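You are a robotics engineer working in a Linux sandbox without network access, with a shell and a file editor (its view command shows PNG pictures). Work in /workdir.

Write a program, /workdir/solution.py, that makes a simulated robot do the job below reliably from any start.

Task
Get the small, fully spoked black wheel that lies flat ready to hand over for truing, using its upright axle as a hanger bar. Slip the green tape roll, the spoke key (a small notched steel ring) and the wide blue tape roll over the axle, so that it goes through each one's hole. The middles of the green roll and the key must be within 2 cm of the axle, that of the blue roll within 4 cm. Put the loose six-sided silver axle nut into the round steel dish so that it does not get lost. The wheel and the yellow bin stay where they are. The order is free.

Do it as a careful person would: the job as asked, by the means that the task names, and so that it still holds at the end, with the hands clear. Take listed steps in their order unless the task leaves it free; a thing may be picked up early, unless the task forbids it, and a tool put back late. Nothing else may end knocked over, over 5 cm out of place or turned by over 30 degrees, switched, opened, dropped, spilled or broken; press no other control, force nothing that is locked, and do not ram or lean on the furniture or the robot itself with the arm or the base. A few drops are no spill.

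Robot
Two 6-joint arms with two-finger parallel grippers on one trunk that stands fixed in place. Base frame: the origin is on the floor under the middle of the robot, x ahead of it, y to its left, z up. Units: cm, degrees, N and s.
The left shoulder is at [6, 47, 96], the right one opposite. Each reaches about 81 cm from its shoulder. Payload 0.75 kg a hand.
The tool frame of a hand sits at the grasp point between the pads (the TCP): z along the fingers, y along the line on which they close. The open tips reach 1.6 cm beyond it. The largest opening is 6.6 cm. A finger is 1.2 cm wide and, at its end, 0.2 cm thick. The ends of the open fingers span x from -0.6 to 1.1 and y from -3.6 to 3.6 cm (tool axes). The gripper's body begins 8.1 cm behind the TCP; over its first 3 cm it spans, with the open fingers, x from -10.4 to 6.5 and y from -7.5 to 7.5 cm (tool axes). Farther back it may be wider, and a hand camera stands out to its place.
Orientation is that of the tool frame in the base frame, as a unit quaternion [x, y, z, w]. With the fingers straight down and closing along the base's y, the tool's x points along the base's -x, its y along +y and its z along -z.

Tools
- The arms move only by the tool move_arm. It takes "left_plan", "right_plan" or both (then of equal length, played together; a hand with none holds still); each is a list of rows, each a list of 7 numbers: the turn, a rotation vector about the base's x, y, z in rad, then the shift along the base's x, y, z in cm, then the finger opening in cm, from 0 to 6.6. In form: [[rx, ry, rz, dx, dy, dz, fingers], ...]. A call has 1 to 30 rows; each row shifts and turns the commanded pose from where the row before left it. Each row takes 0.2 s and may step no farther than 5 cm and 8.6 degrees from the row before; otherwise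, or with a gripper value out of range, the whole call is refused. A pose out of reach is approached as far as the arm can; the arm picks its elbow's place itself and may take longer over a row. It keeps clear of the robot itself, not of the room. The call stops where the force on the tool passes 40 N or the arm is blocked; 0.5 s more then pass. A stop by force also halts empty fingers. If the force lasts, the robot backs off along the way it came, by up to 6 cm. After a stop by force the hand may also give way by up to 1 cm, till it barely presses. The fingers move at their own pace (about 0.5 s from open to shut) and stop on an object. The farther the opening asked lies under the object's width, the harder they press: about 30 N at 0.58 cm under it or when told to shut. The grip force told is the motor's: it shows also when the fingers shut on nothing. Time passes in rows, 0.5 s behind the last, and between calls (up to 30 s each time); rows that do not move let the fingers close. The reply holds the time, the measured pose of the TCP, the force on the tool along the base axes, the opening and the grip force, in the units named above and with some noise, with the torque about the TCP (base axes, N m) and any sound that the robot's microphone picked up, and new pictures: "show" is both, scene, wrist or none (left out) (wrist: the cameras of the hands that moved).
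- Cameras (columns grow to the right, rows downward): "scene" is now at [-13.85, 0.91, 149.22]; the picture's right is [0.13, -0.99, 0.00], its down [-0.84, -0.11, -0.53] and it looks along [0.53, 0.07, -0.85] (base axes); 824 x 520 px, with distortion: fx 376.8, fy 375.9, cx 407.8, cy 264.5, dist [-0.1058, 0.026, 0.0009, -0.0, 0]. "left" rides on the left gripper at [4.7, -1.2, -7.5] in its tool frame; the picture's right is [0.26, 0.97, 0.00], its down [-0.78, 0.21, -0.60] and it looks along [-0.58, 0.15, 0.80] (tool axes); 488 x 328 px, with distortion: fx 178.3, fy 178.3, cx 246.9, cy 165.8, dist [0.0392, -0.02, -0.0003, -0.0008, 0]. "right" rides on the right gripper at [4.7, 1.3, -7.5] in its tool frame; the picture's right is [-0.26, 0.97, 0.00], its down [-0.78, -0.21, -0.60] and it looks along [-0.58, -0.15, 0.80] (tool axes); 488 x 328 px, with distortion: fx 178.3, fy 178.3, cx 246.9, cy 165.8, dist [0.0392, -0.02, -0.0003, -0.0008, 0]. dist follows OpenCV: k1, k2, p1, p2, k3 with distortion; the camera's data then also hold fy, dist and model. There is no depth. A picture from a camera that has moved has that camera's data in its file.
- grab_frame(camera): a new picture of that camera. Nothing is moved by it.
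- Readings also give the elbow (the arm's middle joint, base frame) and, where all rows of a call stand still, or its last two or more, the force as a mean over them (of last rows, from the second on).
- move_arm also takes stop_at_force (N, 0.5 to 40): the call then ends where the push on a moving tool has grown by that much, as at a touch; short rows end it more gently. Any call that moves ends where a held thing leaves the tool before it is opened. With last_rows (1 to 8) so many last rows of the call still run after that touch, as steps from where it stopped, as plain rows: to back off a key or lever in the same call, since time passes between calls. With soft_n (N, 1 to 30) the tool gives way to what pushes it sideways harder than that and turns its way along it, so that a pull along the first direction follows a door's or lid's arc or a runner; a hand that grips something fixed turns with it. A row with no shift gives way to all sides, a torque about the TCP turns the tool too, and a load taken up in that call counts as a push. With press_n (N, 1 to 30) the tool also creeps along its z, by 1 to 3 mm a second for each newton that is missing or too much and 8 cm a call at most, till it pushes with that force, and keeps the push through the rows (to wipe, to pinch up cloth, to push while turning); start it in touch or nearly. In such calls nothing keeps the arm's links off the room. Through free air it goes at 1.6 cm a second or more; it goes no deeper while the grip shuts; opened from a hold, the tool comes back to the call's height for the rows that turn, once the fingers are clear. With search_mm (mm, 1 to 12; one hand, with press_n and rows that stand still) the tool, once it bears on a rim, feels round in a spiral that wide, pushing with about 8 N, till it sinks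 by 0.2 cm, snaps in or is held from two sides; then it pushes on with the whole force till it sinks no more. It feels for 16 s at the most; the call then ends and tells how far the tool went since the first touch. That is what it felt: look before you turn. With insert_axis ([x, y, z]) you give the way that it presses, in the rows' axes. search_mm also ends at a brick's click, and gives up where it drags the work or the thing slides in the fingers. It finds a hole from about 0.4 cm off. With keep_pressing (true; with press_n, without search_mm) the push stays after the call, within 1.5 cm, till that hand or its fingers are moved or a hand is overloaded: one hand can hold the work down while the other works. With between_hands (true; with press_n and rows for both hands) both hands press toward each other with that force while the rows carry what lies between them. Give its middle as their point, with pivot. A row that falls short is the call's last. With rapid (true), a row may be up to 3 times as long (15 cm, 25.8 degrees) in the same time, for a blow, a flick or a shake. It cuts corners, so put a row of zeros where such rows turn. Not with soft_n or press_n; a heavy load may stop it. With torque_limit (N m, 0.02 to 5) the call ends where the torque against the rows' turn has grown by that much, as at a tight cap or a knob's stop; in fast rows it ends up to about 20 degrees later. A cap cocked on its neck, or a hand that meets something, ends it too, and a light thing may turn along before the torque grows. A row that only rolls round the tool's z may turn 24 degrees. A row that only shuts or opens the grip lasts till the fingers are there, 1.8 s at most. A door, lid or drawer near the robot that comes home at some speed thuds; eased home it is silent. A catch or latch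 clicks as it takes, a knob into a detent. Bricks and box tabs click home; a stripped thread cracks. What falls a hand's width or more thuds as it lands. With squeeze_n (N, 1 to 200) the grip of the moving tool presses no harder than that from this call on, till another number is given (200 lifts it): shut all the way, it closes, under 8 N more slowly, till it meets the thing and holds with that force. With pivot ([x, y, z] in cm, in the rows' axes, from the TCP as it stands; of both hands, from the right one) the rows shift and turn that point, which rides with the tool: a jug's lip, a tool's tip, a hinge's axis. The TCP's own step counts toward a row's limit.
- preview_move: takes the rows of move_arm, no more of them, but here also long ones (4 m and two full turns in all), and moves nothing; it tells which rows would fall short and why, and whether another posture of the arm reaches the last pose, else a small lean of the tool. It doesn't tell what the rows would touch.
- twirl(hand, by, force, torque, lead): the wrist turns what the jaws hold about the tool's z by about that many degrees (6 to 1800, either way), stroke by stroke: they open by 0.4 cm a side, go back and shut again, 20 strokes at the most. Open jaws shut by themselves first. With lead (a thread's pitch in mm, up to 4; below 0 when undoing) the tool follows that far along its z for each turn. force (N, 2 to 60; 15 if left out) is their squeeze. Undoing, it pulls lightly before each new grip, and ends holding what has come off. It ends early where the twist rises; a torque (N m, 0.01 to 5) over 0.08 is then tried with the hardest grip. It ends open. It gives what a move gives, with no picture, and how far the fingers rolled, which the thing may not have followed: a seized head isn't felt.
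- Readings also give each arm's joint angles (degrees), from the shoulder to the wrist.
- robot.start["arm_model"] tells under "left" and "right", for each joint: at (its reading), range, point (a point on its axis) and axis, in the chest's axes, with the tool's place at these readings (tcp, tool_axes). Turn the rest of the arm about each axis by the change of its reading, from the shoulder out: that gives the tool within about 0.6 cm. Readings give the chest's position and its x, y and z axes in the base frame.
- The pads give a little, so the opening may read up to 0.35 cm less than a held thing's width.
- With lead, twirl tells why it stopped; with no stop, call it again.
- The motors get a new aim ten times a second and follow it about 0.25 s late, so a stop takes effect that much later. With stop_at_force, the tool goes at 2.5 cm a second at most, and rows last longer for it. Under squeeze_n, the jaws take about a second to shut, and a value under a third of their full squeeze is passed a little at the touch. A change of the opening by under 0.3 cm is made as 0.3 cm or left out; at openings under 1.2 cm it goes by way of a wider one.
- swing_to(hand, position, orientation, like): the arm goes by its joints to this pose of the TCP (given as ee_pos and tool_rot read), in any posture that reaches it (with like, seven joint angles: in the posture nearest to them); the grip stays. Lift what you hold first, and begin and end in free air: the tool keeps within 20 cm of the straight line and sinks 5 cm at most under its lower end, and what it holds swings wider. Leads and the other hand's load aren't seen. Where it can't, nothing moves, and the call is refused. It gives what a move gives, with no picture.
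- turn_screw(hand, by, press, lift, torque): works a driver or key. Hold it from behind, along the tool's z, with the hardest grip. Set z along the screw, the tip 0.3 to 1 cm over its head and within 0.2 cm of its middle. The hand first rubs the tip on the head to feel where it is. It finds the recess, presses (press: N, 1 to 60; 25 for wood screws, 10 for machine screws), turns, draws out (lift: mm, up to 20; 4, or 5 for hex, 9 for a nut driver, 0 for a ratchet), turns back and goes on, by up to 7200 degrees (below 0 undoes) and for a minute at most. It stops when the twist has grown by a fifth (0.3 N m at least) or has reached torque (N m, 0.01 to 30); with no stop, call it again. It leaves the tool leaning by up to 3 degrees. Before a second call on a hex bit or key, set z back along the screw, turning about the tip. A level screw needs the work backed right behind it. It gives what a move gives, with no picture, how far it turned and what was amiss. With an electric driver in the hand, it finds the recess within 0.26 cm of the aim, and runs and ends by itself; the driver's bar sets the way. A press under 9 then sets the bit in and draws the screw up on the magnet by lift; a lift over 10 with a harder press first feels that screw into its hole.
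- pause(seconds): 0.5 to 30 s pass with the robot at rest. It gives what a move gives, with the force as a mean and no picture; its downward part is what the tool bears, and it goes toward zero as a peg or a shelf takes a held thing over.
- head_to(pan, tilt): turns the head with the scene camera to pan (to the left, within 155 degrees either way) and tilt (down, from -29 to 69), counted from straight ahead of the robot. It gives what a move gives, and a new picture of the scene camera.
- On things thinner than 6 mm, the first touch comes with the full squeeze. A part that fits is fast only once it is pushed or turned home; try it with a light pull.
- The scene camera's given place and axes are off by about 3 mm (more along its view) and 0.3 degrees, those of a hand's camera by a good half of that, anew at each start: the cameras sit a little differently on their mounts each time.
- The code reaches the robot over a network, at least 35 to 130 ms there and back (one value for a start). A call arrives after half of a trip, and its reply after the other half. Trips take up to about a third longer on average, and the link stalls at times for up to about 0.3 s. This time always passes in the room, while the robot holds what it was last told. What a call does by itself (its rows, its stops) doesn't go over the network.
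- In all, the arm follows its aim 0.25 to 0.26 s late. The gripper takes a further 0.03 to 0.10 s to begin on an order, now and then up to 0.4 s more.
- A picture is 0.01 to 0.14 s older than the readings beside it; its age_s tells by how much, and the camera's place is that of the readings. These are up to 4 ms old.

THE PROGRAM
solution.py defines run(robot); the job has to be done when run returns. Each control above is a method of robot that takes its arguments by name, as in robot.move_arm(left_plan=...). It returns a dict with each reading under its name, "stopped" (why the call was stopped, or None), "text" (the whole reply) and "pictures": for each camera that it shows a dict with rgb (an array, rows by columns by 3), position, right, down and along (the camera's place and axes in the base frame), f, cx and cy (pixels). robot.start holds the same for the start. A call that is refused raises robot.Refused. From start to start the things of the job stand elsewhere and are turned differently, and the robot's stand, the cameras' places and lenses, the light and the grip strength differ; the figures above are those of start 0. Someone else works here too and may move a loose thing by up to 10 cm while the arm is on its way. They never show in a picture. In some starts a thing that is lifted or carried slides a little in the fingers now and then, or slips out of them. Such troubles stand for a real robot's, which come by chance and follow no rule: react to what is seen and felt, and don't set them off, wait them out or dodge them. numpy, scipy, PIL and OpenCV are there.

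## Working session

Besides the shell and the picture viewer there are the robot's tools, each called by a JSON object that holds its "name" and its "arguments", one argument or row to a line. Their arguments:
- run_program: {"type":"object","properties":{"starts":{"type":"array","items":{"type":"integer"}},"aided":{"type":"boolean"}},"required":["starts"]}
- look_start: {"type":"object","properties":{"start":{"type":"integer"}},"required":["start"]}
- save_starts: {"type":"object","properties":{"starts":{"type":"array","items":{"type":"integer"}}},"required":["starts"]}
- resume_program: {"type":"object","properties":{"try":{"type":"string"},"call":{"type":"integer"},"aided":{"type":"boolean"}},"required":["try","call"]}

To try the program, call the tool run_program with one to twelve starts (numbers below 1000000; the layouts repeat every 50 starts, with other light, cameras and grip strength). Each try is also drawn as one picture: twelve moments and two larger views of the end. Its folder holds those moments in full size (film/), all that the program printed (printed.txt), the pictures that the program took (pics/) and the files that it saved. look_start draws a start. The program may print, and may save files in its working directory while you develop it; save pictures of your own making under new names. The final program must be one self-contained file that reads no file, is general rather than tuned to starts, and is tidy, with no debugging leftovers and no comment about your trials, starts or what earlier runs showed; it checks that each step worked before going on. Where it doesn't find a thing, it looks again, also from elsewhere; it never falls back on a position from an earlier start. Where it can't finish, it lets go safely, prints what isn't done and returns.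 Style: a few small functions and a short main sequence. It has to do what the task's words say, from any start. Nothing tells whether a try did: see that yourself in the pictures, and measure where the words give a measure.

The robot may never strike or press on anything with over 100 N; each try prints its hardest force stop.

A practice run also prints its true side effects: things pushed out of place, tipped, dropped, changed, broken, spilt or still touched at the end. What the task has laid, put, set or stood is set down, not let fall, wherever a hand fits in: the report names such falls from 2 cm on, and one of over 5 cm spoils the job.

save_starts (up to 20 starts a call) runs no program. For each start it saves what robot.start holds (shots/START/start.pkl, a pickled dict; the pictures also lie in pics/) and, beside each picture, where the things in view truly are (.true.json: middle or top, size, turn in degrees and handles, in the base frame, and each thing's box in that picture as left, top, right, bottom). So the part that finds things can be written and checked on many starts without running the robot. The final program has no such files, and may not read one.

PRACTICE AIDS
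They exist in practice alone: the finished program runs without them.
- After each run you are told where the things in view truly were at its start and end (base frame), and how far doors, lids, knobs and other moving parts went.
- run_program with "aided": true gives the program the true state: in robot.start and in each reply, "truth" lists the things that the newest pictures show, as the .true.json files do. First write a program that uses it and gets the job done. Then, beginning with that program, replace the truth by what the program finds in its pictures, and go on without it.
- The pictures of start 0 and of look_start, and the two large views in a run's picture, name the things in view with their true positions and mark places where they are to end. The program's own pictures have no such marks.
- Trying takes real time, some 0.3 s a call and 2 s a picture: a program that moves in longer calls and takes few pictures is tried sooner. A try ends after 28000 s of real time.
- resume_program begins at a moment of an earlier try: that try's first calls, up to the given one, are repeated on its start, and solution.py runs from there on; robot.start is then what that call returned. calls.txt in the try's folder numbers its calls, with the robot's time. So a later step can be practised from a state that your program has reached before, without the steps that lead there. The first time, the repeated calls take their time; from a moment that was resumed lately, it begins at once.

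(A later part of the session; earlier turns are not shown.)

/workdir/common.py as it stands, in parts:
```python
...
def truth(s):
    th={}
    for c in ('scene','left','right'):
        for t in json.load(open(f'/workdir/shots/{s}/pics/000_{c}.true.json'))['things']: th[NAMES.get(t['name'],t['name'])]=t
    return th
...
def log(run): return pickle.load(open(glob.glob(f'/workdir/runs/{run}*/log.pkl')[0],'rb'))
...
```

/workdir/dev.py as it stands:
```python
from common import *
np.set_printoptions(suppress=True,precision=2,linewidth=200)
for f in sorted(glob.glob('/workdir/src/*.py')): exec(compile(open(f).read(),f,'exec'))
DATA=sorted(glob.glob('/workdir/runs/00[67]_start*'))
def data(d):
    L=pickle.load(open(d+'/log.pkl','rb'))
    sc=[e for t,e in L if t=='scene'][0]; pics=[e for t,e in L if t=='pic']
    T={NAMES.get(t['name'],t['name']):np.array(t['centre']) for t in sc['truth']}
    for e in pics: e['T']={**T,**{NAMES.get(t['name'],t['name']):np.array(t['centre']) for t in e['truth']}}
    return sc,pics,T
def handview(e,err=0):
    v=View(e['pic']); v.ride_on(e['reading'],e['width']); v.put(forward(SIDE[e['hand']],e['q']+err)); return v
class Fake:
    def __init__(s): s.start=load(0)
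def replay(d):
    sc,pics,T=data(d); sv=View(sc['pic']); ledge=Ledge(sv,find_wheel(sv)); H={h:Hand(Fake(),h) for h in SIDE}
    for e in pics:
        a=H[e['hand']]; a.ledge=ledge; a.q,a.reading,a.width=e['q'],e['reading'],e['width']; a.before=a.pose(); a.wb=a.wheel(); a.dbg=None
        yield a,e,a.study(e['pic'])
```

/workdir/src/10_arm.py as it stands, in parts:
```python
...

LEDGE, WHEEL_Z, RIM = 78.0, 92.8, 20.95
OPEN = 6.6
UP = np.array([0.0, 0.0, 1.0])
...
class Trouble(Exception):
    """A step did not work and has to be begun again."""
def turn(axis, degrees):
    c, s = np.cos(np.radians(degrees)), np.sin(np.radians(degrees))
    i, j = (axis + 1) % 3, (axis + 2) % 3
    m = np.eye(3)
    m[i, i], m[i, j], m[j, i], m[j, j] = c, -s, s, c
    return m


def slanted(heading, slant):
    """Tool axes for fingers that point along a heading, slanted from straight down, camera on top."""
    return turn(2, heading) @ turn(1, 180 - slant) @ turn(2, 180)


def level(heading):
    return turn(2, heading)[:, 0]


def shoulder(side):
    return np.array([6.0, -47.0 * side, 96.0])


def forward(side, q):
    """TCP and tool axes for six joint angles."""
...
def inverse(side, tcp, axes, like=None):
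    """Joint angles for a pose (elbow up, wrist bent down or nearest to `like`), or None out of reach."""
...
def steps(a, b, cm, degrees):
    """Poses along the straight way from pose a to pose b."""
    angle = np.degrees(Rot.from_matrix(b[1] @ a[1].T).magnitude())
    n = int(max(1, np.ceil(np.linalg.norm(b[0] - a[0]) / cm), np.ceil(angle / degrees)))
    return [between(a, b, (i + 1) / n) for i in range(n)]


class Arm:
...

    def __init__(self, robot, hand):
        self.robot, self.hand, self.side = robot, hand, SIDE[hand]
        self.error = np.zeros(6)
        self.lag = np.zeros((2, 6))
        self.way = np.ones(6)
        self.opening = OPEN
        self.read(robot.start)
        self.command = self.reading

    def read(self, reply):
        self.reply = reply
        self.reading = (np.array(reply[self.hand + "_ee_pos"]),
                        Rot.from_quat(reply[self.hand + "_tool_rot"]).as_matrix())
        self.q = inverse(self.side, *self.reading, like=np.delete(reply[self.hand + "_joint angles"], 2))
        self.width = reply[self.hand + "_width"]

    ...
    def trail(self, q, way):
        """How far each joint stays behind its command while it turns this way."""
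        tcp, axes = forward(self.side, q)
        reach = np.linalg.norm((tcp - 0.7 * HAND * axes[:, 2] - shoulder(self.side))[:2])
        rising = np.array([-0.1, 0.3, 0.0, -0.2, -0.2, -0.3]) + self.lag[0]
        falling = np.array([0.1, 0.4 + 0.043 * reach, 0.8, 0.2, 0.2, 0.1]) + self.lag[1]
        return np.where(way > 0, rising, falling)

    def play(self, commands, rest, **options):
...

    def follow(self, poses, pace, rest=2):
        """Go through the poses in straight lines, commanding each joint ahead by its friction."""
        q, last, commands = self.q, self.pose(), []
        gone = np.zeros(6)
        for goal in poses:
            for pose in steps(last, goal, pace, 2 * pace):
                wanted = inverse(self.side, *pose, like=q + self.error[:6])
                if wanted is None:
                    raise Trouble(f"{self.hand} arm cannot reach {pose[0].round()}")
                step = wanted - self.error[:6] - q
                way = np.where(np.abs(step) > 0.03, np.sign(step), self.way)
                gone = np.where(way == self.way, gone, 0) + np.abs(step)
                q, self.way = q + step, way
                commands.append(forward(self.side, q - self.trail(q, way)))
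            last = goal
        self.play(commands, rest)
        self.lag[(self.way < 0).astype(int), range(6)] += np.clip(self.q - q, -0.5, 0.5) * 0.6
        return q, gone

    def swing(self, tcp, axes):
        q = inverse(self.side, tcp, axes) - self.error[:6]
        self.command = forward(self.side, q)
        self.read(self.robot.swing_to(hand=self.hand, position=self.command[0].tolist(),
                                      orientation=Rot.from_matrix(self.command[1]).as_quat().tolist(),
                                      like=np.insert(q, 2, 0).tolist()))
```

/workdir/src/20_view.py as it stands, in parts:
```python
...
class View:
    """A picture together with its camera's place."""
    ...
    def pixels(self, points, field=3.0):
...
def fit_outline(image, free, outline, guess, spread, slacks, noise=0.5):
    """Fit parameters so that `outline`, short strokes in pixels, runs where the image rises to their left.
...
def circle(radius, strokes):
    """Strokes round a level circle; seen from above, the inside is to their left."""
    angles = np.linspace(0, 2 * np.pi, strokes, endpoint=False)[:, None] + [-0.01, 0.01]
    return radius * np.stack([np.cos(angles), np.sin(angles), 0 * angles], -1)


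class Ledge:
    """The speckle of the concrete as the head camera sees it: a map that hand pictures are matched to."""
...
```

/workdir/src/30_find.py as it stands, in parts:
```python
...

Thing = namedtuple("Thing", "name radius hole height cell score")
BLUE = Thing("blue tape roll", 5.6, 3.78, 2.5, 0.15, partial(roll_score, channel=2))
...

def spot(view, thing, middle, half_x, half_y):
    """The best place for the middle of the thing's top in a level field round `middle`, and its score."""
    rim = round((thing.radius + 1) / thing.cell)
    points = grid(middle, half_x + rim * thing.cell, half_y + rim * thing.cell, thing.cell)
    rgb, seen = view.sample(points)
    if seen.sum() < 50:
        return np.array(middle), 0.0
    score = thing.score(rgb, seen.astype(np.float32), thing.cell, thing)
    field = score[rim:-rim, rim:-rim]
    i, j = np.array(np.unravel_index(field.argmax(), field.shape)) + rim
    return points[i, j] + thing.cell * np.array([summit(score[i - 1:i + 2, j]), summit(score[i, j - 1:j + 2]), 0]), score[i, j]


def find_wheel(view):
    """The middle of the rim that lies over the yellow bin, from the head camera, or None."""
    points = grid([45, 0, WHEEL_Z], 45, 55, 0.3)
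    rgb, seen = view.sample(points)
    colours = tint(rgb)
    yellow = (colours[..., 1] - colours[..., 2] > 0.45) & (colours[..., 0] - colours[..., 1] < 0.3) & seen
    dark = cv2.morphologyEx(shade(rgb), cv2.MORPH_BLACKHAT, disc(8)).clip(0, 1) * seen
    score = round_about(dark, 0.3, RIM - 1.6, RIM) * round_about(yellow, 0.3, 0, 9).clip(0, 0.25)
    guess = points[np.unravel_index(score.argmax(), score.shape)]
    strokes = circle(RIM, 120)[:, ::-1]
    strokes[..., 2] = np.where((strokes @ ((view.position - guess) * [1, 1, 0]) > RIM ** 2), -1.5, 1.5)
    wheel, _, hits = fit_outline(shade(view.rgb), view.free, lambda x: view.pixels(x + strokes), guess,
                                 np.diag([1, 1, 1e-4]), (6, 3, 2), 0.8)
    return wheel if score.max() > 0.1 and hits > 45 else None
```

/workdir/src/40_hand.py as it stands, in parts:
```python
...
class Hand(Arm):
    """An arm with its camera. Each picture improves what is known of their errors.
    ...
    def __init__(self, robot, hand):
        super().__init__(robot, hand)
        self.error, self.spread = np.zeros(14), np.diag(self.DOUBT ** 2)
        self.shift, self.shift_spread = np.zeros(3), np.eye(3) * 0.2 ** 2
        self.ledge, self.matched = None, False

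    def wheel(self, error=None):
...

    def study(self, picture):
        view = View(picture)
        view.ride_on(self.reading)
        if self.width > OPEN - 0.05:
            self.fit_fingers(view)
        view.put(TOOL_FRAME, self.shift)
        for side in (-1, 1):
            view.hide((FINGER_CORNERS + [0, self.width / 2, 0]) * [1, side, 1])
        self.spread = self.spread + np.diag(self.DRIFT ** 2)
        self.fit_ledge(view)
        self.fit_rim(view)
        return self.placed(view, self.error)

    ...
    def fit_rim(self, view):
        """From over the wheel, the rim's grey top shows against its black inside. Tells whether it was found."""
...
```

```bash
cd /workdir && python3 - <<'E'
s=open('src/10_arm.py').read()
a=s.index("    def follow(self"); b=s.index("    def swing(self")
s=s[:a]+'''    def follow(self, goal, pace, rest=1):
        """Go to a pose in a straight line at `pace` cm a row, commanding each joint ahead by its friction."""
        q, commands = self.q, []
        for pose in steps(self.pose(), goal, pace, 2 * pace):
            wanted = inverse(self.side, *pose, like=q + self.error[:6])
            if wanted is None:
                raise Trouble(f"the {self.hand} arm cannot reach {pose[0].round()}")
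            step = wanted - self.error[:6] - q
            q, self.way = q + step, np.where(np.abs(step) > 0.03, np.sign(step), self.way)
            commands.append(forward(self.side, q - self.trail(q, self.way)))
        self.play(commands, rest)
        self.lag[(self.way < 0).astype(int), range(6)] += np.clip(self.q - q, -0.5, 0.5) * [.2, .4, .2, .15, .15, .15]

    def settle(self, goal, within, pace=0.5):
        for _ in range(4):
            if np.abs(self.pose()[0] - goal[0]).max() > within:
                self.follow(goal, pace)

    def grip(self, opening):
        self.opening = opening
        self.play([], 4)

'''+s[b:]
s=s.replace("LEDGE, WHEEL_Z, RIM = 78.0, 92.8, 20.95\n","LEDGE, WHEEL_Z, AXLE_TOP, HIGH, RIM = 78.0, 92.8, 99.9, 104.5, 20.95\nFAST, SLOW = 3.0, 0.7\nTIP = np.array([0.0, 0.0, 1.58])\n")
s=s.replace("""        rising = np.array([-0.1, 0.3, 0.0, -0.2, -0.2, -0.3]) + self.lag[0]
        falling = np.array([0.1, 0.4 + 0.043 * reach, 0.8, 0.2, 0.2, 0.1]) + self.lag[1]""","""        rising = np.array([-0.12, 0.2, -0.05, -0.35, -0.25, -0.15]) + self.lag[0]
        falling = np.array([0.13, 0.35 + 0.043 * reach, 0.75, -0.05, 0.12, 0.12]) + self.lag[1]""")
open('src/10_arm.py','w').write(s)

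s=open('src/30_find.py').read()
a=s.index("Thing = namedtuple"); b=s.index("def spot(")
s=s[:a]+'''# `sure` is the least score of a find. A grip has the fingers' opening, how far their tips lie above the thing's
# underside, ahead of its middle and to its side, and how far they come from behind and from above.
Thing = namedtuple("Thing", "name radius hole height cell score sure grip")
Grip = namedtuple("Grip", "opening width above ahead aside back lift")
BLUE = Thing("blue tape roll", 5.6, 3.78, 2.5, 0.15, partial(roll_score, channel=2), 0.5,
             Grip(4.0, 1.8, 0.8, 0.6, 4.65, 0, 2.8))
GREEN = Thing("green tape roll", 3.1, 1.69, 1.9, 0.1, partial(roll_score, channel=1), 0.5,
              Grip(OPEN, 6.2, 0.6, 0.4, 0, 4, 0.2))
KEY = Thing("spoke key", 2.1, 1.05, 0.9, 0.08, key_score, 0.7, Grip(6.0, 4.1, 0.15, 0.4, 0, 0, 0.3))
NUT = Thing("axle nut", 0.95, 0.35, 0.9, 0.07, nut_score, 0.55, Grip(3.4, 1.4, 0.15, 0.2, 0, 0, 0.3))
DISH = Thing("steel dish", 7.5, 6.0, 4.2, 0.15, dish_score, 0.65, None)


'''+s[b:]
s=s.replace('''def find_wheel(view):''','''def fit_core(view, thing, top, normal, doubt):
    """The middle of a roll's top and its normal, from the edge of its cardboard core, or None."""
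    strokes = circle(thing.hole + 0.35, 60) @ Rot.from_rotvec(np.cross(UP, normal)).as_matrix().T

    def outline(x):
        return view.pixels(x[:3] + strokes @ Rot.from_rotvec([*x[3:], 0]).as_matrix().T)
    x, _, hits = fit_outline(np.log(view.rgb[..., 0] + 12), view.free, outline, np.r_[top, 0, 0],
                             np.diag(np.square(doubt)), (8, 4, 2, 2))
    return (x[:3], Rot.from_rotvec([*x[3:], 0]).apply(normal)) if hits > 24 else None


def find_wheel(view):''')
open('src/30_find.py','w').write(s)

s=open('src/40_hand.py').read()
s=s.replace("def __init__(self, robot, hand):\n        super().__init__(robot, hand)","def __init__(self, robot, hand, things):\n        super().__init__(robot, hand)")
s=s.replace("        self.ledge, self.matched = None, False\n","        self.ledge, self.matched, self.sees_rim = None, False, False\n        self.places = dict.fromkeys(things)\n        self.held = None\n")
s=s.replace("    def study(self, picture):","""    def look(self):
        \"\"\"Take a picture, learn from it and note the loose things that it shows on the ledge.\"\"\"
        self.play([], 1, show="wrist")
        view = self.study(self.reply["pictures"][self.hand])
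        front, back = self.ledge.front, self.ledge.back
        self.in_sight = set()
        for thing in self.places:
            middle = [(front + back) / 2, self.wheel()[1] - 43 * self.side, LEDGE + thing.height]
            top, score = spot(view, thing, middle, (back - front) / 2 + 1, 36)
            if score > thing.sure and not (self.held and self.held.thing == thing) and not (thing == DISH and self.sees_rim):
                core = thing in (BLUE, GREEN) and fit_core(view, thing, top, UP, [0.5, 0.5, 0.02, 0.002, 0.002])
                self.places[thing] = core[0] if core else top
                self.in_sight.add(thing)
        return view

    def study(self, picture):""")
s=s.replace("        self.fit_rim(view)\n","        self.sees_rim = self.fit_rim(view)\n")
open('src/40_hand.py','w').write(s)
E
cat > src/50_room.py <<'E'


# ---------------------------------------------------------------- keeping clear

def lofted(*sections, counts):
    """Points on a body that runs along the tool through rectangles (x0, x1, y0, y1, z)."""
    cuts = [a + t * (np.array(b) - a) for a, b in zip(np.array(sections), sections[1:]) for t in np.linspace(0, 1, counts[2])]
    return np.array([[x, y, c[4], 0] for c in cuts
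                     for x in np.linspace(c[0], c[1], counts[0]) for y in np.linspace(c[2], c[3], counts[1])])


FINGER = lofted((-0.05, 0.95, 0, 0.25, 1.6), (-2.65, 2.65, 0.65, 2.7, -5.3), counts=(2, 2, 8))
BODY = np.concatenate([
    lofted((-2, 2.2, -7.5, 7.5, -8.1), (-2, 2, -7.5, 7.5, -10), counts=(2, 9, 2)),
    lofted((4, 6.5, -2.6, 2.6, -7.7), (4, 6.5, -2.6, 2.6, -9.3), counts=(2, 3, 2)),
    lofted((-7, -3, -2.3, 2.3, -8.4), (-11, -3, -2.3, 2.3, -10.3), (-11.6, -3, -2.3, 2.3, -12), counts=(5, 3, 2)),
    [[0, 0, -z, np.interp(z, [14, 16], [2.3, 3.1])] for z in range(11, 24)]])


def outside(*gaps):
    """The distance from a box, given how far a point lies beyond its faces; negative inside."""
    gaps = np.array(gaps)
    return np.linalg.norm(gaps.clip(0), axis=0) + gaps.max(0).clip(None, 0)


def hull(hand, pose, opening):
    """Balls (x, y, z, radius) that outline the hand; the fingers and what they hold come last."""
    finger = FINGER + [0, opening / 2, 0, 0]
    balls = np.concatenate([BODY, finger, finger * [1, -1, 1, 1]])
    balls[:, :3] = pose[0] + balls[:, :3] @ pose[1].T
    if hand.held:
        rim = pose[0] + pose[1] @ hand.held.top + circle(hand.held.thing.radius, 12)[:, 0]
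        balls = np.concatenate([balls, np.c_[rim, np.zeros(12)]])
    return balls


def room(hand, balls, but=None):
    """The least distance of the balls from the wheel, the bin, the ledge, the robot and the loose things."""
    x, y, z, size = np.moveaxis(balls, -1, 0)
    dx, dy = x - hand.wheel()[0], y - hand.wheel()[1]
    r, body = np.hypot(dx, dy), np.arange(x.shape[-1]) < len(BODY)
    gaps = [outside(np.abs(r - RIM + 0.85) - 0.85, np.abs(z - WHEEL_Z) - 1.5),
            outside(r - 19.3, np.abs(z - WHEEL_Z) - 0.2 - 0.19 * (19.3 - r)),
            outside(r - 3, z - AXLE_TOP),
            outside(np.abs(dx) - 11.9, np.abs(dy) - 7.7, z - 90.6),
            outside(x - 17, z - 83.5),
            outside(np.hypot(x - 6, y - shoulder(hand.side)[1]) - 11, z - 100),
            outside(hand.ledge.back + 1.5 - x, z - 84),
            np.where(body, outside(hand.ledge.front - 0.5 - x, z - LEDGE), 9),
            np.where(body, outside(hand.ledge.front - x, 60 + hand.side * dy, z - LEDGE - 3) + 1, 9)]
    for thing, top in hand.places.items():
        if top is not None and thing != but:
            r = np.hypot(x - top[0], y - top[1])
            gaps.append(outside(r - thing.radius, thing.hole - r, z - top[2]))
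    return (np.min(gaps, 0) - size).min()


def raised(pose, by):
    return pose[0] + by * UP, pose[1]


def way_out(hand, pose, opening, back=0, lift=0.0, but=None):
    """Up by `lift`, then back at least by `back`, to where the hand can rise past the wheel.

    Gives that pose and the least room on the way."""
    backward = -pose[1][:, 2] * [1, 1, 0] / np.linalg.norm(pose[1][:2, 2])
    shifts = np.r_[np.linspace(0, lift, 3)[:, None] * UP, lift * UP + np.arange(1, 26)[:, None] * backward]
    balls = hull(hand, pose, opening) + np.c_[shifts, 0 * shifts[:, 0]][:, None]
    beside = np.linalg.norm((balls[..., :3] - hand.wheel())[..., :2], axis=-1) - balls[..., 3]
    free = ((beside > RIM + 1.5) | (balls[..., 2] > WHEEL_Z)).all(1)
    free[:2 + back], free[-1] = False, True
    return (pose[0] + shifts[free.argmax()], pose[1]), room(hand, balls[:free.argmax() + 1], but)


def ease(hand, pose):
    """By how many degrees the joints stay inside their handy ranges; negative if they cannot."""
    q = inverse(hand.side, *pose)
    if q is None:
        return -99.0
    return min((q - [-80, -70, 45, -10, 15, -160]).min(), ([110, 62, 160, 150, 120, 160] - q).min())


def best_way(hand, choices, pose_of, grip, but=None):
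    """Of the choices (heading, slant, ...) for a pose, the one that leaves the hand most room, or Trouble."""
    def worth(choice):
        pose = pose_of(*choice)
        gate, space = way_out(hand, pose, grip.opening, grip.back, grip.lift, but)
        joints = min(ease(hand, p) for p in (pose, gate, raised(gate, HIGH - gate[0][2])))
        return min(space, 1.2) + 0.3 * min(space, 2.5) + 0.02 * min(joints, 15) - 9 * (joints < 0) \
            - 0.002 * abs(hand.side * choice[0] - 60) - 0.01 * abs(choice[1] - 37), space, choice
    value, space, choice = max(map(worth, choices))
    if value < -1:
        raise Trouble("there is no room for the hand")
    return choice


def travel(hand, goal):
    """Go to a pose in free air: out from under the wheel, up as far as needed, across and down."""
    gate, _ = way_out(hand, hand.pose(), hand.width)
    for height in (85, 90, 98, HIGH):
        top = max(height, gate[0][2], goal[0][2])
        start, end = raised(gate, top - gate[0][2]), raised(goal, top - goal[0][2])
        if room(hand, np.array([hull(hand, pose, hand.width) for pose in steps(start, end, 2, 5)])) > 1.3:
            break
    for pose, pace in ((gate, SLOW), (start, FAST), (end, FAST), (goal, FAST)):
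        if len(steps(hand.pose(), pose, 0.5, 2)) > 1:
            hand.follow(pose, pace)
E
cat > src/60_job.py <<'E'


# ---------------------------------------------------------------- the job

Held = namedtuple("Held", "thing top normal slant")
HEADINGS = range(0, 136, 5)
# Where the hand looks from: its place from the wheel's middle (forward, outward), its height, heading and slant.
STATIONS = [(-3, 38, 97, 60, 40), (-3, 10, 106, 60, 42), (-2, 30, 90, 75, 40), (0, 52, 95, 70, 38), (4, 28, 87, 90, 45),
            (-10, 25, 87, 55, 45), (4, 42, 90, 60, 38), (-8, 44, 90, 75, 38), (3, 64, 93, 60, 38), (-8, 60, 93, 60, 38)]
RESTS = {BLUE: 96.4, GREEN: 98.2, KEY: 99.0}


def station(hand, forward_by, outward_by, height, heading, slant):
    return np.r_[hand.wheel()[:2] + [forward_by, -hand.side * outward_by], height], slanted(hand.side * heading, slant)


def set_up(robot):
    """Clear the head camera's view, map the ledge and bring both hands to their own side of the wheel."""
    hands = Hand(robot, "left", (NUT, DISH)), Hand(robot, "right", (BLUE, GREEN, KEY))
    for hand in hands:
        hand.play(steps(hand.command, (np.array([27, -52.0 * hand.side, 114]), turn(1, 180)), 4, 8), 1)
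    for pan, tilt in ((0, 48), (8, 42), (-8, 54)):
        view = View(robot.head_to(pan=pan, tilt=tilt)["pictures"]["scene"])
        wheel = find_wheel(view)
        if wheel is not None:
            ledge = Ledge(view, wheel)
            for hand in hands:
                hand.ledge = ledge
                hand.swing(*station(hand, -3, 38, 108, 60, 40))
            return hands
    raise Trouble("the wheel is not in sight")


def search(hand, things):
    """Look from one station after the other till the things are found."""
    for number, where in enumerate(STATIONS):
        if hand.matched and hand.stations > 2 and all(hand.places[thing] is not None for thing in things):
            return
        travel(hand, station(hand, *where))
        hand.look()
        hand.stations += 1
    if not hand.matched or hand.places[things[0]] is None:
        raise Trouble(f"the {things[0].name} is not in sight")


def pick(hand, thing):
    """Take a thing off the ledge, correcting the way by a picture at each stage."""
    grip = thing.grip

    def pose_of(heading, slant, aside):
        axes = slanted(heading, slant)
        tips = hand.places[thing] + grip.ahead * level(heading) + aside * level(heading + 90)
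        return tips + (grip.above - thing.height) * UP - axes @ TIP, axes

    def look(needed):
        hand.look()
        if needed and thing not in hand.in_sight:
            hand.places[thing] = None
        if hand.places[thing] is None or np.linalg.norm(hand.places[thing] - planned) > 1.2:
            raise Trouble(f"the {thing.name} has moved")

    planned = hand.places[thing]
    slants = [s for s in range(31, 52, 2) if thing == NUT or ease(hand, (hand.wheel() + 9 * UP, over_axle(hand, s))) > 8]
    choice = best_way(hand, product(hand.side * np.array(HEADINGS), slants, {grip.aside, -grip.aside}), pose_of, grip, thing)
    gate, space = way_out(hand, pose_of(*choice), grip.opening, grip.back, grip.lift, thing)
    print("plan", thing.name, choice, round(space, 2), gate[0] - pose_of(*choice)[0])
    hand.opening = OPEN
    travel(hand, raised(gate, 86 - gate[0][2]))
    look(False)
    hand.opening = grip.opening
    gate = way_out(hand, pose_of(*choice), grip.opening, grip.back, grip.lift, thing)[0]
    hand.follow(raised(gate, 1.5), 1.0)
    look(False)
    near = way_out(hand, pose_of(*choice), grip.opening, grip.back, grip.lift, thing)[0]
    hand.follow(near, 0.5)
    if np.linalg.norm((near[0] - pose_of(*choice)[0])[:2]) > 4.5:
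        hand.follow((pose_of(*choice)[0] + grip.lift * UP - 4 * level(choice[0]), near[1]), SLOW)
    look(True)
    if grip.back:
        hand.settle((pose_of(*choice)[0] + grip.lift * UP - 3.5 * level(choice[0]), near[1]), 0.1)
    hand.follow(raised(pose_of(*choice), grip.lift), 0.5)
    look(True)
    hand.follow(pose_of(*choice), 0.5)
    hand.settle(pose_of(*choice), 0.15)
    hand.grip(0.0)
    print("width", hand.width, hand.pose()[0] - pose_of(*choice)[0])
    if abs(hand.width - grip.width) > 0.65:
        raise Trouble(f"the fingers missed the {thing.name}")
    tcp, axes = hand.pose()
    hand.held = Held(thing, axes.T @ (hand.places[thing] - tcp), axes.T @ UP, choice[1])
    hand.places[thing] = None
    hand.follow(raised(hand.pose(), 0.35), 0.3)


def over_axle(hand, slant):
    """The tool's axes, at this slant, that are handiest over the axle."""
    return max((slanted(hand.side * heading, slant) for heading in range(40, 80, 5)),
               key=lambda axes: ease(hand, (hand.wheel() + 9 * UP, axes)))


def check_hold(hand, view):
    """Measure where the held ring sits in the fingers."""
    (tcp, axes), thing = hand.pose(), hand.held.thing
    top, score = spot(view, thing, tcp + axes @ hand.held.top, 2, 2)
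    found = (top, UP) if thing == KEY else fit_core(view, thing, top, axes @ hand.held.normal, [0.5, 0.5, 0.5, 0.1, 0.1])
    print("hold", round(score, 2), found and (axes.T @ (found[0] - tcp) - hand.held.top, found[1]))
    if score < 0.7 * thing.sure or not found:
        raise Trouble(f"the {thing.name} sits badly in the fingers")
    hand.held = hand.held._replace(top=axes.T @ (found[0] - tcp), normal=axes.T @ found[1])


def hang(hand):
    """Slip the held ring over the axle and let go just over where it comes to rest."""
    thing, axes = hand.held.thing, over_axle(hand, hand.held.slant)

    def pose_at(underside):
        return np.r_[hand.wheel()[:2], underside + thing.height] - axes @ hand.held.top, axes

    travel(hand, pose_at(AXLE_TOP + 3))
    for underside in (AXLE_TOP + 1.5, AXLE_TOP + 0.6):
        check_hold(hand, hand.look())
        if not hand.sees_rim:
            raise Trouble("the wheel's rim is not in sight")
        hand.follow(pose_at(underside), 0.5)
    hand.settle(pose_at(AXLE_TOP + 0.6), 0.15)
    hand.follow(pose_at(RESTS[thing]), 0.3)
    hand.look()
    hand.held = None
    hand.grip(min(OPEN, hand.width + 1.2))
    hand.follow(raised(hand.pose(), 106 - hand.pose()[0][2]), SLOW)
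    hand.opening = OPEN
    hand.look()
    del hand.places[thing]


def stow(hand):
    """Set the held nut down on the floor of the dish."""
    def pose_of(heading, slant, ahead):
        axes = slanted(heading, slant)
        return hand.places[DISH] + ahead * level(heading) + (0.8 - DISH.height) * UP - axes @ TIP, axes

    grip = NUT.grip._replace(lift=5.5)
    for _ in range(2):
        choice = best_way(hand, product(hand.side * np.array(HEADINGS), (20, 25, 30, 35), (-3, 0, 2)), pose_of, grip)
        gate, space = way_out(hand, pose_of(*choice), grip.opening, 0, grip.lift)
        print("plan dish", choice, round(space, 2))
        travel(hand, raised(gate, 4))
        hand.look()
        print(hand.in_sight)
    hand.follow(gate, 1.0)
    hand.follow(raised(pose_of(*choice), grip.lift), SLOW)
    hand.follow(pose_of(*choice), 0.5)
    hand.held = None
    hand.grip(3.4)
    hand.follow(raised(hand.pose(), grip.lift), SLOW)
    hand.opening = OPEN
    hand.look()


def run(robot):
    left, right = set_up(robot)
    for hand, thing, put in ((right, BLUE, hang), (right, GREEN, hang), (right, KEY, hang), (left, NUT, stow)):
        for _ in range(3):
            try:
                search(hand, [thing] + list(hand.places))
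                pick(hand, thing)
                put(hand)
                break
            except Trouble as trouble:
                print("TROUBLE", trouble)
                if "moved" not in str(trouble):
                    hand.look()
                    return
        if thing in (KEY, NUT):
            travel(hand, station(hand, -3, 38, 108, 60, 40))
E
sed -i 's/^        self.held = None$/        self.held, self.stations = None, 0/' src/40_hand.py
cat > devtail.py <<'E'


# ======== development only
import pickle
np.set_printoptions(suppress=True, precision=2, linewidth=200)
_LOG = []
_SHORT = {'front axle nut': 'nut', 'insulating tape': 'green', 'masking tape': 'blue', 'parts bin': 'bin', 'small laced wheel': 'wheel', 'spoke key': 'key', 'steel parts dish': 'dish'}
_look, _run = Hand.look, run
def _dev_look(self, *a, **k):
    v = _look(self, *a, **k)
    T = {_SHORT[t['name']]: t for t in self.reply.get('truth', []) if t['name'] in _SHORT}
    p, R = self.pose()
    _LOG.append(dict(hand=self.hand, q=self.q, reading=self.reading, width=self.width, pic=self.reply['pictures'][self.hand], truth=T, pose=(p, R), error=self.error,
                     shift=self.shift, wheel=self.wheel(), cam=(v.position, v.axes), free=np.packbits(v.free > .5), front=self.ledge.front, back=self.ledge.back,
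                     held=self.held and (self.held.thing.name, self.held.top, self.held.normal), places={t.name: x for t, x in self.places.items()}))
    print(f"  look {len(_LOG)-1} {self.hand[0]} t={self.reply['time_s']:.0f} tcp-W", p - self.wheel() * [1, 1, 0], 'w', self.width, 'F', round(np.linalg.norm(self.reply[self.hand + '_ft_force'])), 'ledge', getattr(self, 'dbg2', None), 'rim', getattr(self, 'dbg3', None),
          {t.name.split()[-1 if t in (KEY, NUT, DISH) else 0]: (self.places[t] - self.wheel() * [1, 1, 0]).round(1).tolist() for t in self.in_sight})
    if T:
        W = np.array(T['wheel']['centre']) * [1, 1, 0] if 'wheel' in T else _dev_look.W
        _dev_look.W = W
        print('       true', 'W', W[:2], {n: ((np.array(t['centre']) - W).round(1).tolist(), t['tilt']) for n, t in T.items() if n not in ('wheel', 'bin') and (n in ('nut', 'dish')) == (self.hand == 'left')})
    return v
Hand.look = _dev_look
class _Spy:
    def __init__(s, r): s.r = r; s.n = 0
    def __getattr__(s, k):
        f = getattr(s.r, k)
        if not callable(f) or k == 'Refused': return f
        def g(**a):
            o = f(**a); s.n += 1
            if k == 'head_to': _LOG0.append(o['pictures']['scene'])
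            if o.get('stopped') or 'sound' in o.get('text', '').lower() or o.get('sounds'): print('  !! call', s.n, o.get('stopped'), '|', [l for l in o['text'].splitlines() if 'sound' in l.lower() or 'heard' in l.lower()])
            return o
        return g
_LOG0 = []
def run(robot):
    for t in robot.start.get('truth', []):
        if t['name'] == 'small laced wheel': _dev_look.W = np.array(t['centre']) * [1, 1, 0]
    try:
        _run(_Spy(robot))
    finally:
        pickle.dump((_LOG0, _LOG), open('log.pkl', 'wb'))
E
cat > build.sh <<'E'
#!/bin/sh
cd /workdir; cat src/*.py > solution.py; [ "$1" = final ] || cat devtail.py >> solution.py; python3 -c "exec(open('solution.py').read())" && wc -l solution.py
E
chmod +x build.sh; ./build.sh; sed -i "s/H={h:Hand(Fake(),h) for h in SIDE}/H={h:Hand(Fake(),h,()) for h in SIDE}/" dev.py
cat > t_plan.py <<'E'
from dev import *
import time
class L: pass
def fake(s,h):
    T=truth(s); W=np.array(T['wheel']['centre']); TH={'blue':BLUE,'green':GREEN,'key':KEY} if h=='right' else {'nut':NUT,'dish':DISH}
    a=Hand(Fake(),h,TH.values()); a.ledge=L(); a.ledge.front,a.ledge.back=W[0]-14.8,W[0]+12; a.wheel=lambda e=None:W
    for n,t in TH.items():
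        if n in T: a.places[t]=np.r_[T[n]['centre'][:2],LEDGE+t.height]
    return a
if __name__=='__main__':
  for s in range(40):
    out=f'{s}: '
    for h,ths in(('right',(BLUE,GREEN,KEY)),('left',(NUT,))):
        hand=fake(s,h)
        for thing in ths:
            if hand.places[thing] is None: out+=' | --'; continue
            grip=thing.grip
            def pose_of(heading, slant, aside):
                axes = slanted(heading, slant)
                tips = hand.places[thing] + grip.ahead * level(heading) + aside * level(heading + 90)
                return tips + (grip.above - thing.height) * UP - axes @ TIP, axes
            slants = [x for x in range(31, 52, 2) if thing == NUT or ease(hand, (hand.wheel() + 9 * UP, over_axle(hand, x))) > 8]
            t=time.time()
            try:
                c = best_way(hand, product(hand.side * np.array(HEADINGS), slants, {grip.aside, -grip.aside}), pose_of, grip, thing)
                gate, space = way_out(hand, pose_of(*c), grip.opening, grip.back, grip.lift, thing)
                out+=f" | r{np.linalg.norm((hand.places[thing]-hand.wheel())[:2]):.0f} h{c[0]} s{c[1]} room {space:.2f} e{ease(hand,pose_of(*c)):.0f}"
            except Trouble: out+=' | NONE'
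            hand.places[thing]=None
    print(out,round(time.time()-t,1))
E
python3 t_plan.py
```

```text
888 solution.py
0:  | r42 h60 s41 room 3.23 e20 | r25 h65 s41 room 2.35 e17 | r41 h45 s41 room 1.30 e17 | r28 h-45 s31 room 0.63 e15 0.2
1:  | r47 h55 s37 room 2.63 e27 | r37 h60 s37 room 3.47 e24 | r22 h95 s39 room 2.06 e26 | r32 h-105 s37 room 3.02 e26 0.2
2:  | r37 h60 s37 room 3.67 e20 | r15 h65 s47 room 0.33 e15 | r22 h70 s41 room 1.37 e20 | r50 h-40 s35 room 1.19 e17 0.2
3:  | r50 h40 s37 room 2.77 e24 | r39 h60 s37 room 3.52 e18 | r28 h60 s37 room 3.02 e19 | r23 h-65 s37 room 1.04 e13 0.2
4:  | r34 h60 s37 room 3.67 e20 | r22 h70 s41 room 2.15 e17 | r22 h75 s41 room 1.32 e20 | r25 h-65 s37 room 3.02 e16 0.2
5:  | r45 h70 s37 room 2.71 e15 | r32 h75 s37 room 3.47 e17 | r22 h75 s41 room 1.82 e23 | r21 h-90 s37 room 0.90 e26 0.2
6:  | r41 h60 s37 room 3.67 e24 | r18 h85 s47 room 0.57 e24 | r21 h55 s45 room 0.56 e14 | r53 h-40 s31 room 0.90 e20 0.2
7:  | r32 h60 s37 room 3.67 e16 | r18 h65 s47 room 0.46 e14 | r19 h70 s45 room 0.56 e19 | r50 h-30 s37 room 1.81 e11 0.2
8:  | r42 h60 s37 room 4.23 e17 | r14 h70 s47 room 0.33 e23 | r24 h60 s37 room 2.72 e15 | r51 h-60 s35 room 1.06 e26 0.2
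9:  | r40 h60 s37 room 3.67 e26 | r21 h60 s45 room 2.20 e9 | r14 h80 s45 room 0.56 e23 | r42 h-120 s37 room 2.56 e24 0.2
10:  | r38 h60 s37 room 3.67 e19 | r16 h75 s47 room 0.33 e20 | r16 h65 s47 room -0.21 e17 | r46 h-60 s31 room 2.67 e17 0.2
11:  | r40 h60 s37 room 3.67 e19 | r20 h65 s45 room 1.22 e12 | r20 h65 s45 room 0.56 e15 | r42 h-60 s37 room 2.83 e24 0.2
12:  | r41 h60 s37 room 3.08 e22 | r18 h75 s47 room 0.38 e22 | r21 h75 s43 room 1.00 e24 | r40 h-75 s37 room 2.40 e15 0.2
13:  | r37 h60 s37 room 3.67 e21 | r28 h80 s37 room 3.47 e19 | r16 h65 s45 room 0.56 e15 | r48 h-40 s31 room 0.55 e13 0.2
14:  | r46 h60 s37 room 2.89 e18 | r34 h95 s37 room 3.47 e16 | r24 h70 s37 room 2.69 e16 | r36 h-50 s35 room 1.27 e7 0.2
15:  | r39 h60 s37 room 3.67 e29 | r34 h70 s37 room 3.47 e17 | r21 h90 s41 room 1.74 e29 | r35 h-115 s37 room 3.02 e25 0.2
16:  | r48 h50 s37 room 2.52 e24 | r27 h65 s37 room 2.55 e17 | r38 h60 s37 room 3.02 e24 | r12 h-95 s47 room 0.06 e12 0.3
17:  | r38 h60 s37 room 3.67 e17 | r24 h80 s37 room 2.89 e18 | r13 h70 s45 room 0.56 e15 | r35 h-55 s37 room 2.93 e9 0.2
18:  | r49 h45 s37 room 2.87 e17 | r36 h60 s37 room 3.47 e18 | r24 h70 s37 room 2.66 e16 | r16 h-90 s45 room 0.56 e23 0.2
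19:  | r51 h60 s33 room 2.77 e31 | r35 h60 s37 room 3.47 e20 | r42 h45 s37 room 2.57 e19 | r24 h-50 s41 room 1.90 e1 0.2
20:  | r51 h35 s41 room 2.41 e15 | r40 h45 s41 room 2.77 e16 | r42 h55 s41 room 1.90 e23 | r19 h-95 s43 room 0.96 e18 0.3
21:  | r32 h60 s37 room 3.67 e18 | r27 h70 s37 room 3.47 e17 | r14 h70 s45 room 0.56 e17 | r40 h-30 s31 room 2.94 e5 0.2
22:  | r41 h60 s41 room 2.55 e23 | r29 h65 s41 room 2.62 e14 | r15 h75 s45 room 0.56 e18 | r30 h-115 s37 room 3.02 e19 0.2
23:  | r45 h60 s37 room 3.67 e20 | r29 h65 s37 room 3.47 e15 | r18 h75 s45 room 0.56 e16 | r35 h-115 s31 room 2.34 e32 0.2
24:  | r55 h60 s33 room 2.77 e35 | r36 h60 s37 room 3.47 e21 | r32 h60 s37 room 3.02 e21 | r14 h-80 s39 room -0.75 e16 0.3
25:  | r45 h60 s37 room 3.67 e27 | r20 h70 s43 room 1.36 e19 | r19 h90 s43 room 0.86 e29 | r54 h-75 s33 room 1.68 e27 0.2
26:  | r37 h60 s41 room 2.55 e20 | r17 h85 s47 room 0.33 e21 | r26 h65 s41 room 1.90 e18 | r49 h-75 s31 room 1.59 e27 0.2
27:  | r37 h60 s37 room 3.67 e20 | r15 h65 s47 room 0.33 e20 | r25 h60 s37 room 2.80 e18 | r39 h-75 s31 room 1.52 e27 0.2
28:  | r46 h60 s37 room 2.92 e34 | r42 h60 s37 room 3.73 e20 | r28 h60 s37 room 3.02 e22 | r16 h-85 s45 room 0.53 e14 0.2
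29:  | r44 h60 s37 room 3.67 e27 | r18 h60 s47 room 0.33 e16 | r19 h65 s45 room 0.56 e18 | r46 h-40 s37 room 2.56 e10 0.2
30:  | r38 h60 s37 room 3.67 e22 | r19 h60 s49 room 1.55 e16 | r16 h60 s49 room -0.45 e14 | r39 h-60 s37 room 3.02 e21 0.2
31:  | r31 h60 s37 room 3.67 e18 | r19 h60 s47 room 1.48 e9 | r22 h45 s45 room 0.53 e5 | r35 h-55 s41 room 1.55 e14 0.2
32:  | r50 h40 s37 room 3.04 e19 | r30 h90 s37 room 2.73 e31 | r39 h60 s37 room 3.02 e23 | r39 h-35 s31 room 0.84 e10 0.2
33:  | r34 h60 s37 room 3.46 e19 | r32 h70 s37 room 3.47 e17 | r17 h65 s45 room 0.56 e17 | r42 h-60 s37 room 3.02 e17 0.2
34:  | r55 h60 s33 room 2.77 e32 | r35 h95 s37 room 3.47 e16 | r44 h50 s37 room 2.87 e23 | r20 h-70 s43 room 1.16 e10 0.2
35:  | r43 h60 s37 room 3.67 e20 | r27 h85 s37 room 3.47 e17 | r23 h80 s39 room 1.95 e25 | r32 h-55 s43 room 0.97 e11 0.2
36:  | r48 h50 s37 room 2.77 e19 | r31 h70 s37 room 3.47 e16 | r24 h65 s39 room 2.37 e16 | r16 h-65 s45 room -0.62 e11 0.2
37:  | r44 h70 s37 room 2.99 e17 | r27 h75 s37 room 3.47 e19 | r39 h45 s37 room 1.27 e15 | r35 h-130 s37 room 2.48 e31 0.2
38:  | r49 h45 s37 room 2.79 e24 | r39 h60 s37 room 3.47 e28 | r30 h60 s37 room 3.02 e19 | r27 h-60 s43 room 1.32 e8 0.2
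39:  | r46 h60 s37 room 2.77 e29 | r21 h65 s43 room 1.78 e15 | r32 h60 s37 room 3.02 e20 | r38 h-55 s37 room 2.48 e10 0.2
```

{"name": "run_program", "arguments": {
  "starts": [1,4],
  "aided": true
}}

```text
start 1: the program ran to its end; ended at 55 s after 32 calls; force stops 0; side effects: masking tape is still touched; picture: runs/008_start1/film.png
truly, at the start (base frame, cm): front axle nut middle [45.8, 26.8, 78.4], turned 92.0 degrees; steel parts dish middle [37.2, 46.9, 80.1], turned 76.0 degrees; insulating tape middle [48.3, -41.8, 78.9], turned -12.0 degrees; small laced wheel middle [45.0, -5.0, 92.8], turned -90.0 degrees; spoke key middle [47.3, -26.8, 78.4], turned -75.0 degrees; masking tape middle [45.0, -52.3, 79.2], turned -90.0 degrees; parts bin middle [45.0, -5.0, 84.2], turned -90.0 degrees
truly, at the end (base frame, cm): front axle nut middle [45.8, 26.8, 78.4], turned 92.0 degrees; steel parts dish middle [37.2, 46.9, 80.1], turned 76.0 degrees; insulating tape middle [48.3, -41.8, 78.9], turned -12.0 degrees; small laced wheel middle [45.0, -5.0, 92.8], turned -90.0 degrees; spoke key middle [47.3, -26.8, 78.4], turned -75.0 degrees; masking tape middle [45.4, -5.3, 104.2], turned -69.0 degrees; parts bin middle [45.0, -5.0, 84.2], turned -90.0 degrees
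6 F 15 ledge (13, 13, 1.63, 0.04) rim 64 {}
       true W [45. -5.] {'green': ([3.3, -36.8, 78.9], 0), 'key': ([2.3, -21.8, 78.4], 0), 'blue': ([0.0, -47.3, 79.2], 0)}
  look 2 r t=25 tcp-W [ -2.08 -30.11  90.12] w 6.6 F 7 ledge (44, 41, 0.1, 0.04) rim None {'green': [3.5, -36.8, 79.9], 'key': [2.4, -21.8, 78.9]}
       true W [45. -5.] {'green': ([3.3, -36.8, 78.9], 0), 'key': ([2.3, -21.8, 78.4], 0), 'blue': ([0.0, -47.3, 79.2], 0)}
plan blue tape roll (np.int64(50), 37, 4.65) 2.83 [0.  0.  2.8]
  look 3 r t=30 tcp-W [ -4.75 -45.39  85.91] w 6.6 F 7 ledge (67, 60, 0.23, 0.03) rim None {'green': [3.5, -36.8, 79.9], 'blue': [0.3, -47.3, 80.5]}
       true W [45. -5.] {'green': ([3.3, -36.8, 78.9], 0), 'key': ([2.3, -21.8, 78.4], 0), 'blue': ([0.0, -47.3, 79.2], 0)}
TROUBLE the blue tape roll has moved
plan blue tape roll (np.int64(55), 37, 4.65) 2.62 [0.  0.  2.8]
  look 4 r t=33 tcp-W [ -3.56 -44.95  85.99] w 6.6 F 10 ledge (72, 67, 0.05, 0.04) rim None {'green': [3.5, -36.8, 79.9], 'blue': [0.3, -47.3, 80.5]}
       true W [45. -5.] {'green': ([3.3, -36.8, 78.9], 0), 'key': ([2.3, -21.8, 78.4], 0), 'blue': ([0.0, -47.3, 79.2], 0)}
  look 5 r t=36 tcp-W [ -3.65 -44.97  84.48] w 4.01 F 8 ledge (54, 46, 0.04, 0.04) rim None {'green': [3.5, -36.8, 79.9], 'blue': [0.3, -47.3, 80.5]}
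       true W [45. -5.] {'green': ([3.3, -36.8, 78.9], 0), 'key': ([2.3, -21.8, 78.4], 0), 'blue': ([0.0, -47.3, 79.2], 0)}
  look 6 r t=39 tcp-W [ -3.56 -44.94  82.85] w 4.01 F 7 ledge (47, 41, 0.05, 0.03) rim None {'green': [3.6, -36.8, 79.9], 'blue': [0.4, -47.3, 80.5]}
       true W [45. -5.] {'green': ([3.3, -36.8, 78.9], 0), 'key': ([2.3, -21.8, 78.4], 0), 'blue': ([0.0, -47.3, 79.2], 0)}
  look 7 r t=41 tcp-W [ -3.67 -44.97  82.82] w 4.01 F 14 ledge (44, 39, 0.06, 0.05) rim None {'blue': [0.4, -47.3, 80.5]}
       true W [45. -5.] {'green': ([3.3, -36.8, 78.9], 0), 'key': ([2.3, -21.8, 78.4], 0), 'blue': ([0.0, -47.3, 79.2], 0)}
width 1.82 [ 0.08 -0.1   0.1 ]
  look 8 r t=54 tcp-W [ -4.33   0.71 104.94] w 1.75 F 9 ledge (0, 0, 0) rim 30 {}
       true W [45. -5.] {'green': ([3.3, -36.8, 78.9], 0), 'key': ([2.3, -21.8, 78.4], 0), 'blue': ([0.3, -0.3, 104.1], 4)}
hold 0.87 (array([-0.06,  0.01, -0.21]), array([-0.05, -0.04,  1.  ]))
TROUBLE the wheel's rim is not in sight
  look 9 r t=56 tcp-W [ -4.38   0.56 105.1 ] w 1.75 F 10 ledge (0, 0, 0) rim 31 {}
       true W [45. -5.] {'green': ([3.3, -36.8, 78.9], 0), 'key': ([2.3, -21.8, 78.4], 0), 'blue': ([0.4, -0.3, 104.2], 4)}

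start 4: the program ran to its end; ended at 56 s after 32 calls; force stops 0; side effects: masking tape is still touched; masking tape does not stay where it was left; picture: runs/008_start4/film.png
truly, at the start (base frame, cm): front axle nut middle [53.8, 20.1, 78.4], turned 125.0 degrees; steel parts dish middle [48.6, 48.3, 80.1], turned 100.0 degrees; insulating tape middle [40.9, -25.0, 78.9], turned 11.0 degrees; small laced wheel middle [50.0, -5.0, 92.8], turned -90.0 degrees; spoke key middle [56.1, -25.9, 78.4], turned -132.0 degrees; masking tape middle [53.8, -38.3, 79.2], turned 171.0 degrees; parts bin middle [50.0, -5.0, 84.2], turned -90.0 degrees
truly, at the end (base frame, cm): front axle nut middle [53.8, 20.1, 78.4], turned 125.0 degrees; steel parts dish middle [48.6, 48.3, 80.1], turned 100.0 degrees; insulating tape middle [40.9, -25.0, 78.9], turned 11.0 degrees; small laced wheel middle [50.0, -5.0, 92.8], turned -90.0 degrees; spoke key middle [56.1, -25.9, 78.4], turned -132.0 degrees; masking tape middle [50.1, -4.8, 102.2], turned -179.0 degrees; parts bin middle [50.0, -5.0, 84.2], turned -90.0 degrees
en': [-9.3, -19.7, 79.9]}
       true W [50. -5.] {'green': ([-9.1, -20.0, 78.9], 0), 'key': ([6.1, -20.9, 78.4], 0), 'blue': ([3.8, -33.3, 79.2], 0)}
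  look 2 r t=26 tcp-W [ -2.01 -30.15  89.85] w 6.6 F 6 ledge (48, 42, 0.09, 0.04) rim None {'blue': [3.5, -33.1, 80.5], 'key': [5.8, -20.8, 78.9], 'green': [-9.4, -19.8, 79.9]}
       true W [50. -5.] {'green': ([-9.1, -20.0, 78.9], 0), 'key': ([6.1, -20.9, 78.4], 0), 'blue': ([3.8, -33.3, 79.2], 0)}
plan blue tape roll (np.int64(60), 37, 4.65) 3.67 [0.  0.  2.8]
  look 3 r t=31 tcp-W [ -0.8  -31.15  85.77] w 6.6 F 5 ledge (34, 33, 0.07, 0.04) rim None {'blue': [3.5, -33.1, 80.5], 'key': [5.8, -20.8, 78.9], 'green': [-9.4, -19.8, 79.9]}
       true W [50. -5.] {'green': ([-9.1, -20.0, 78.9], 0), 'key': ([6.1, -20.9, 78.4], 0), 'blue': ([3.8, -33.3, 79.2], 0)}
  look 4 r t=34 tcp-W [ -0.72 -31.05  84.3 ] w 4.0 F 7 ledge (20, 19, 0.04, 0.02) rim None {'blue': [3.5, -33.1, 80.5], 'key': [5.7, -20.7, 78.9], 'green': [-9.4, -19.8, 79.9]}
       true W [50. -5.] {'green': ([-9.1, -20.0, 78.9], 0), 'key': ([6.1, -20.9, 78.4], 0), 'blue': ([3.8, -33.3, 79.2], 0)}
  look 5 r t=36 tcp-W [ -0.62 -31.11  82.81] w 4.0 F 6 ledge (13, 13, 0.06, 0.06) rim None {'blue': [3.5, -33.1, 80.5], 'green': [-9.4, -19.8, 79.9]}
       true W [50. -5.] {'green': ([-9.1, -20.0, 78.9], 0), 'key': ([6.1, -20.9, 78.4], 0), 'blue': ([3.8, -33.3, 79.2], 0)}
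  look 6 r t=39 tcp-W [ -0.64 -31.03  82.89] w 4.0 F 10 ledge (14, 13, 0.07, 0.05) rim None {'blue': [3.5, -33.1, 80.5], 'green': [-9.4, -19.8, 79.9]}
       true W [50. -5.] {'green': ([-9.1, -20.0, 78.9], 0), 'key': ([6.1, -20.9, 78.4], 0), 'blue': ([3.8, -33.3, 79.2], 0)}
width 1.92 [0.21 0.05 0.07]
  look 7 r t=52 tcp-W [ -4.33   1.25 104.81] w 1.86 F 22 ledge (0, 0, 0) rim 33 {}
       true W [50. -5.] {'green': ([-9.1, -20.0, 78.9], 0), 'key': ([6.1, -20.9, 78.4], 0), 'blue': ([0.1, 0.0, 103.7], 3)}
hold 0.9 (array([-0.1 ,  0.11,  0.06]), array([ 0.  , -0.05,  1.  ]))
  look 8 r t=54 tcp-W [ -4.34   1.44 103.4 ] w 1.86 F 6 ledge (0, 0, 0) rim 25 {}
       true W [50. -5.] {'green': ([-9.1, -20.0, 78.9], 0), 'key': ([6.1, -20.9, 78.4], 0), 'blue': ([0.1, 0.2, 102.3], 3)}
hold 0.94 (array([-0.01, -0.03,  0.  ]), array([-0.  , -0.05,  1.  ]))
TROUBLE the wheel's rim is not in sight
  look 9 r t=56 tcp-W [ -4.37   1.43 103.37] w 1.86 F 5 ledge (0, 0, 0) rim 25 {}
       true W [50. -5.] {'green': ([-9.1, -20.0, 78.9], 0), 'key': ([6.1, -20.9, 78.4], 0), 'blue': ([0.1, 0.2, 102.2], 3)}
```

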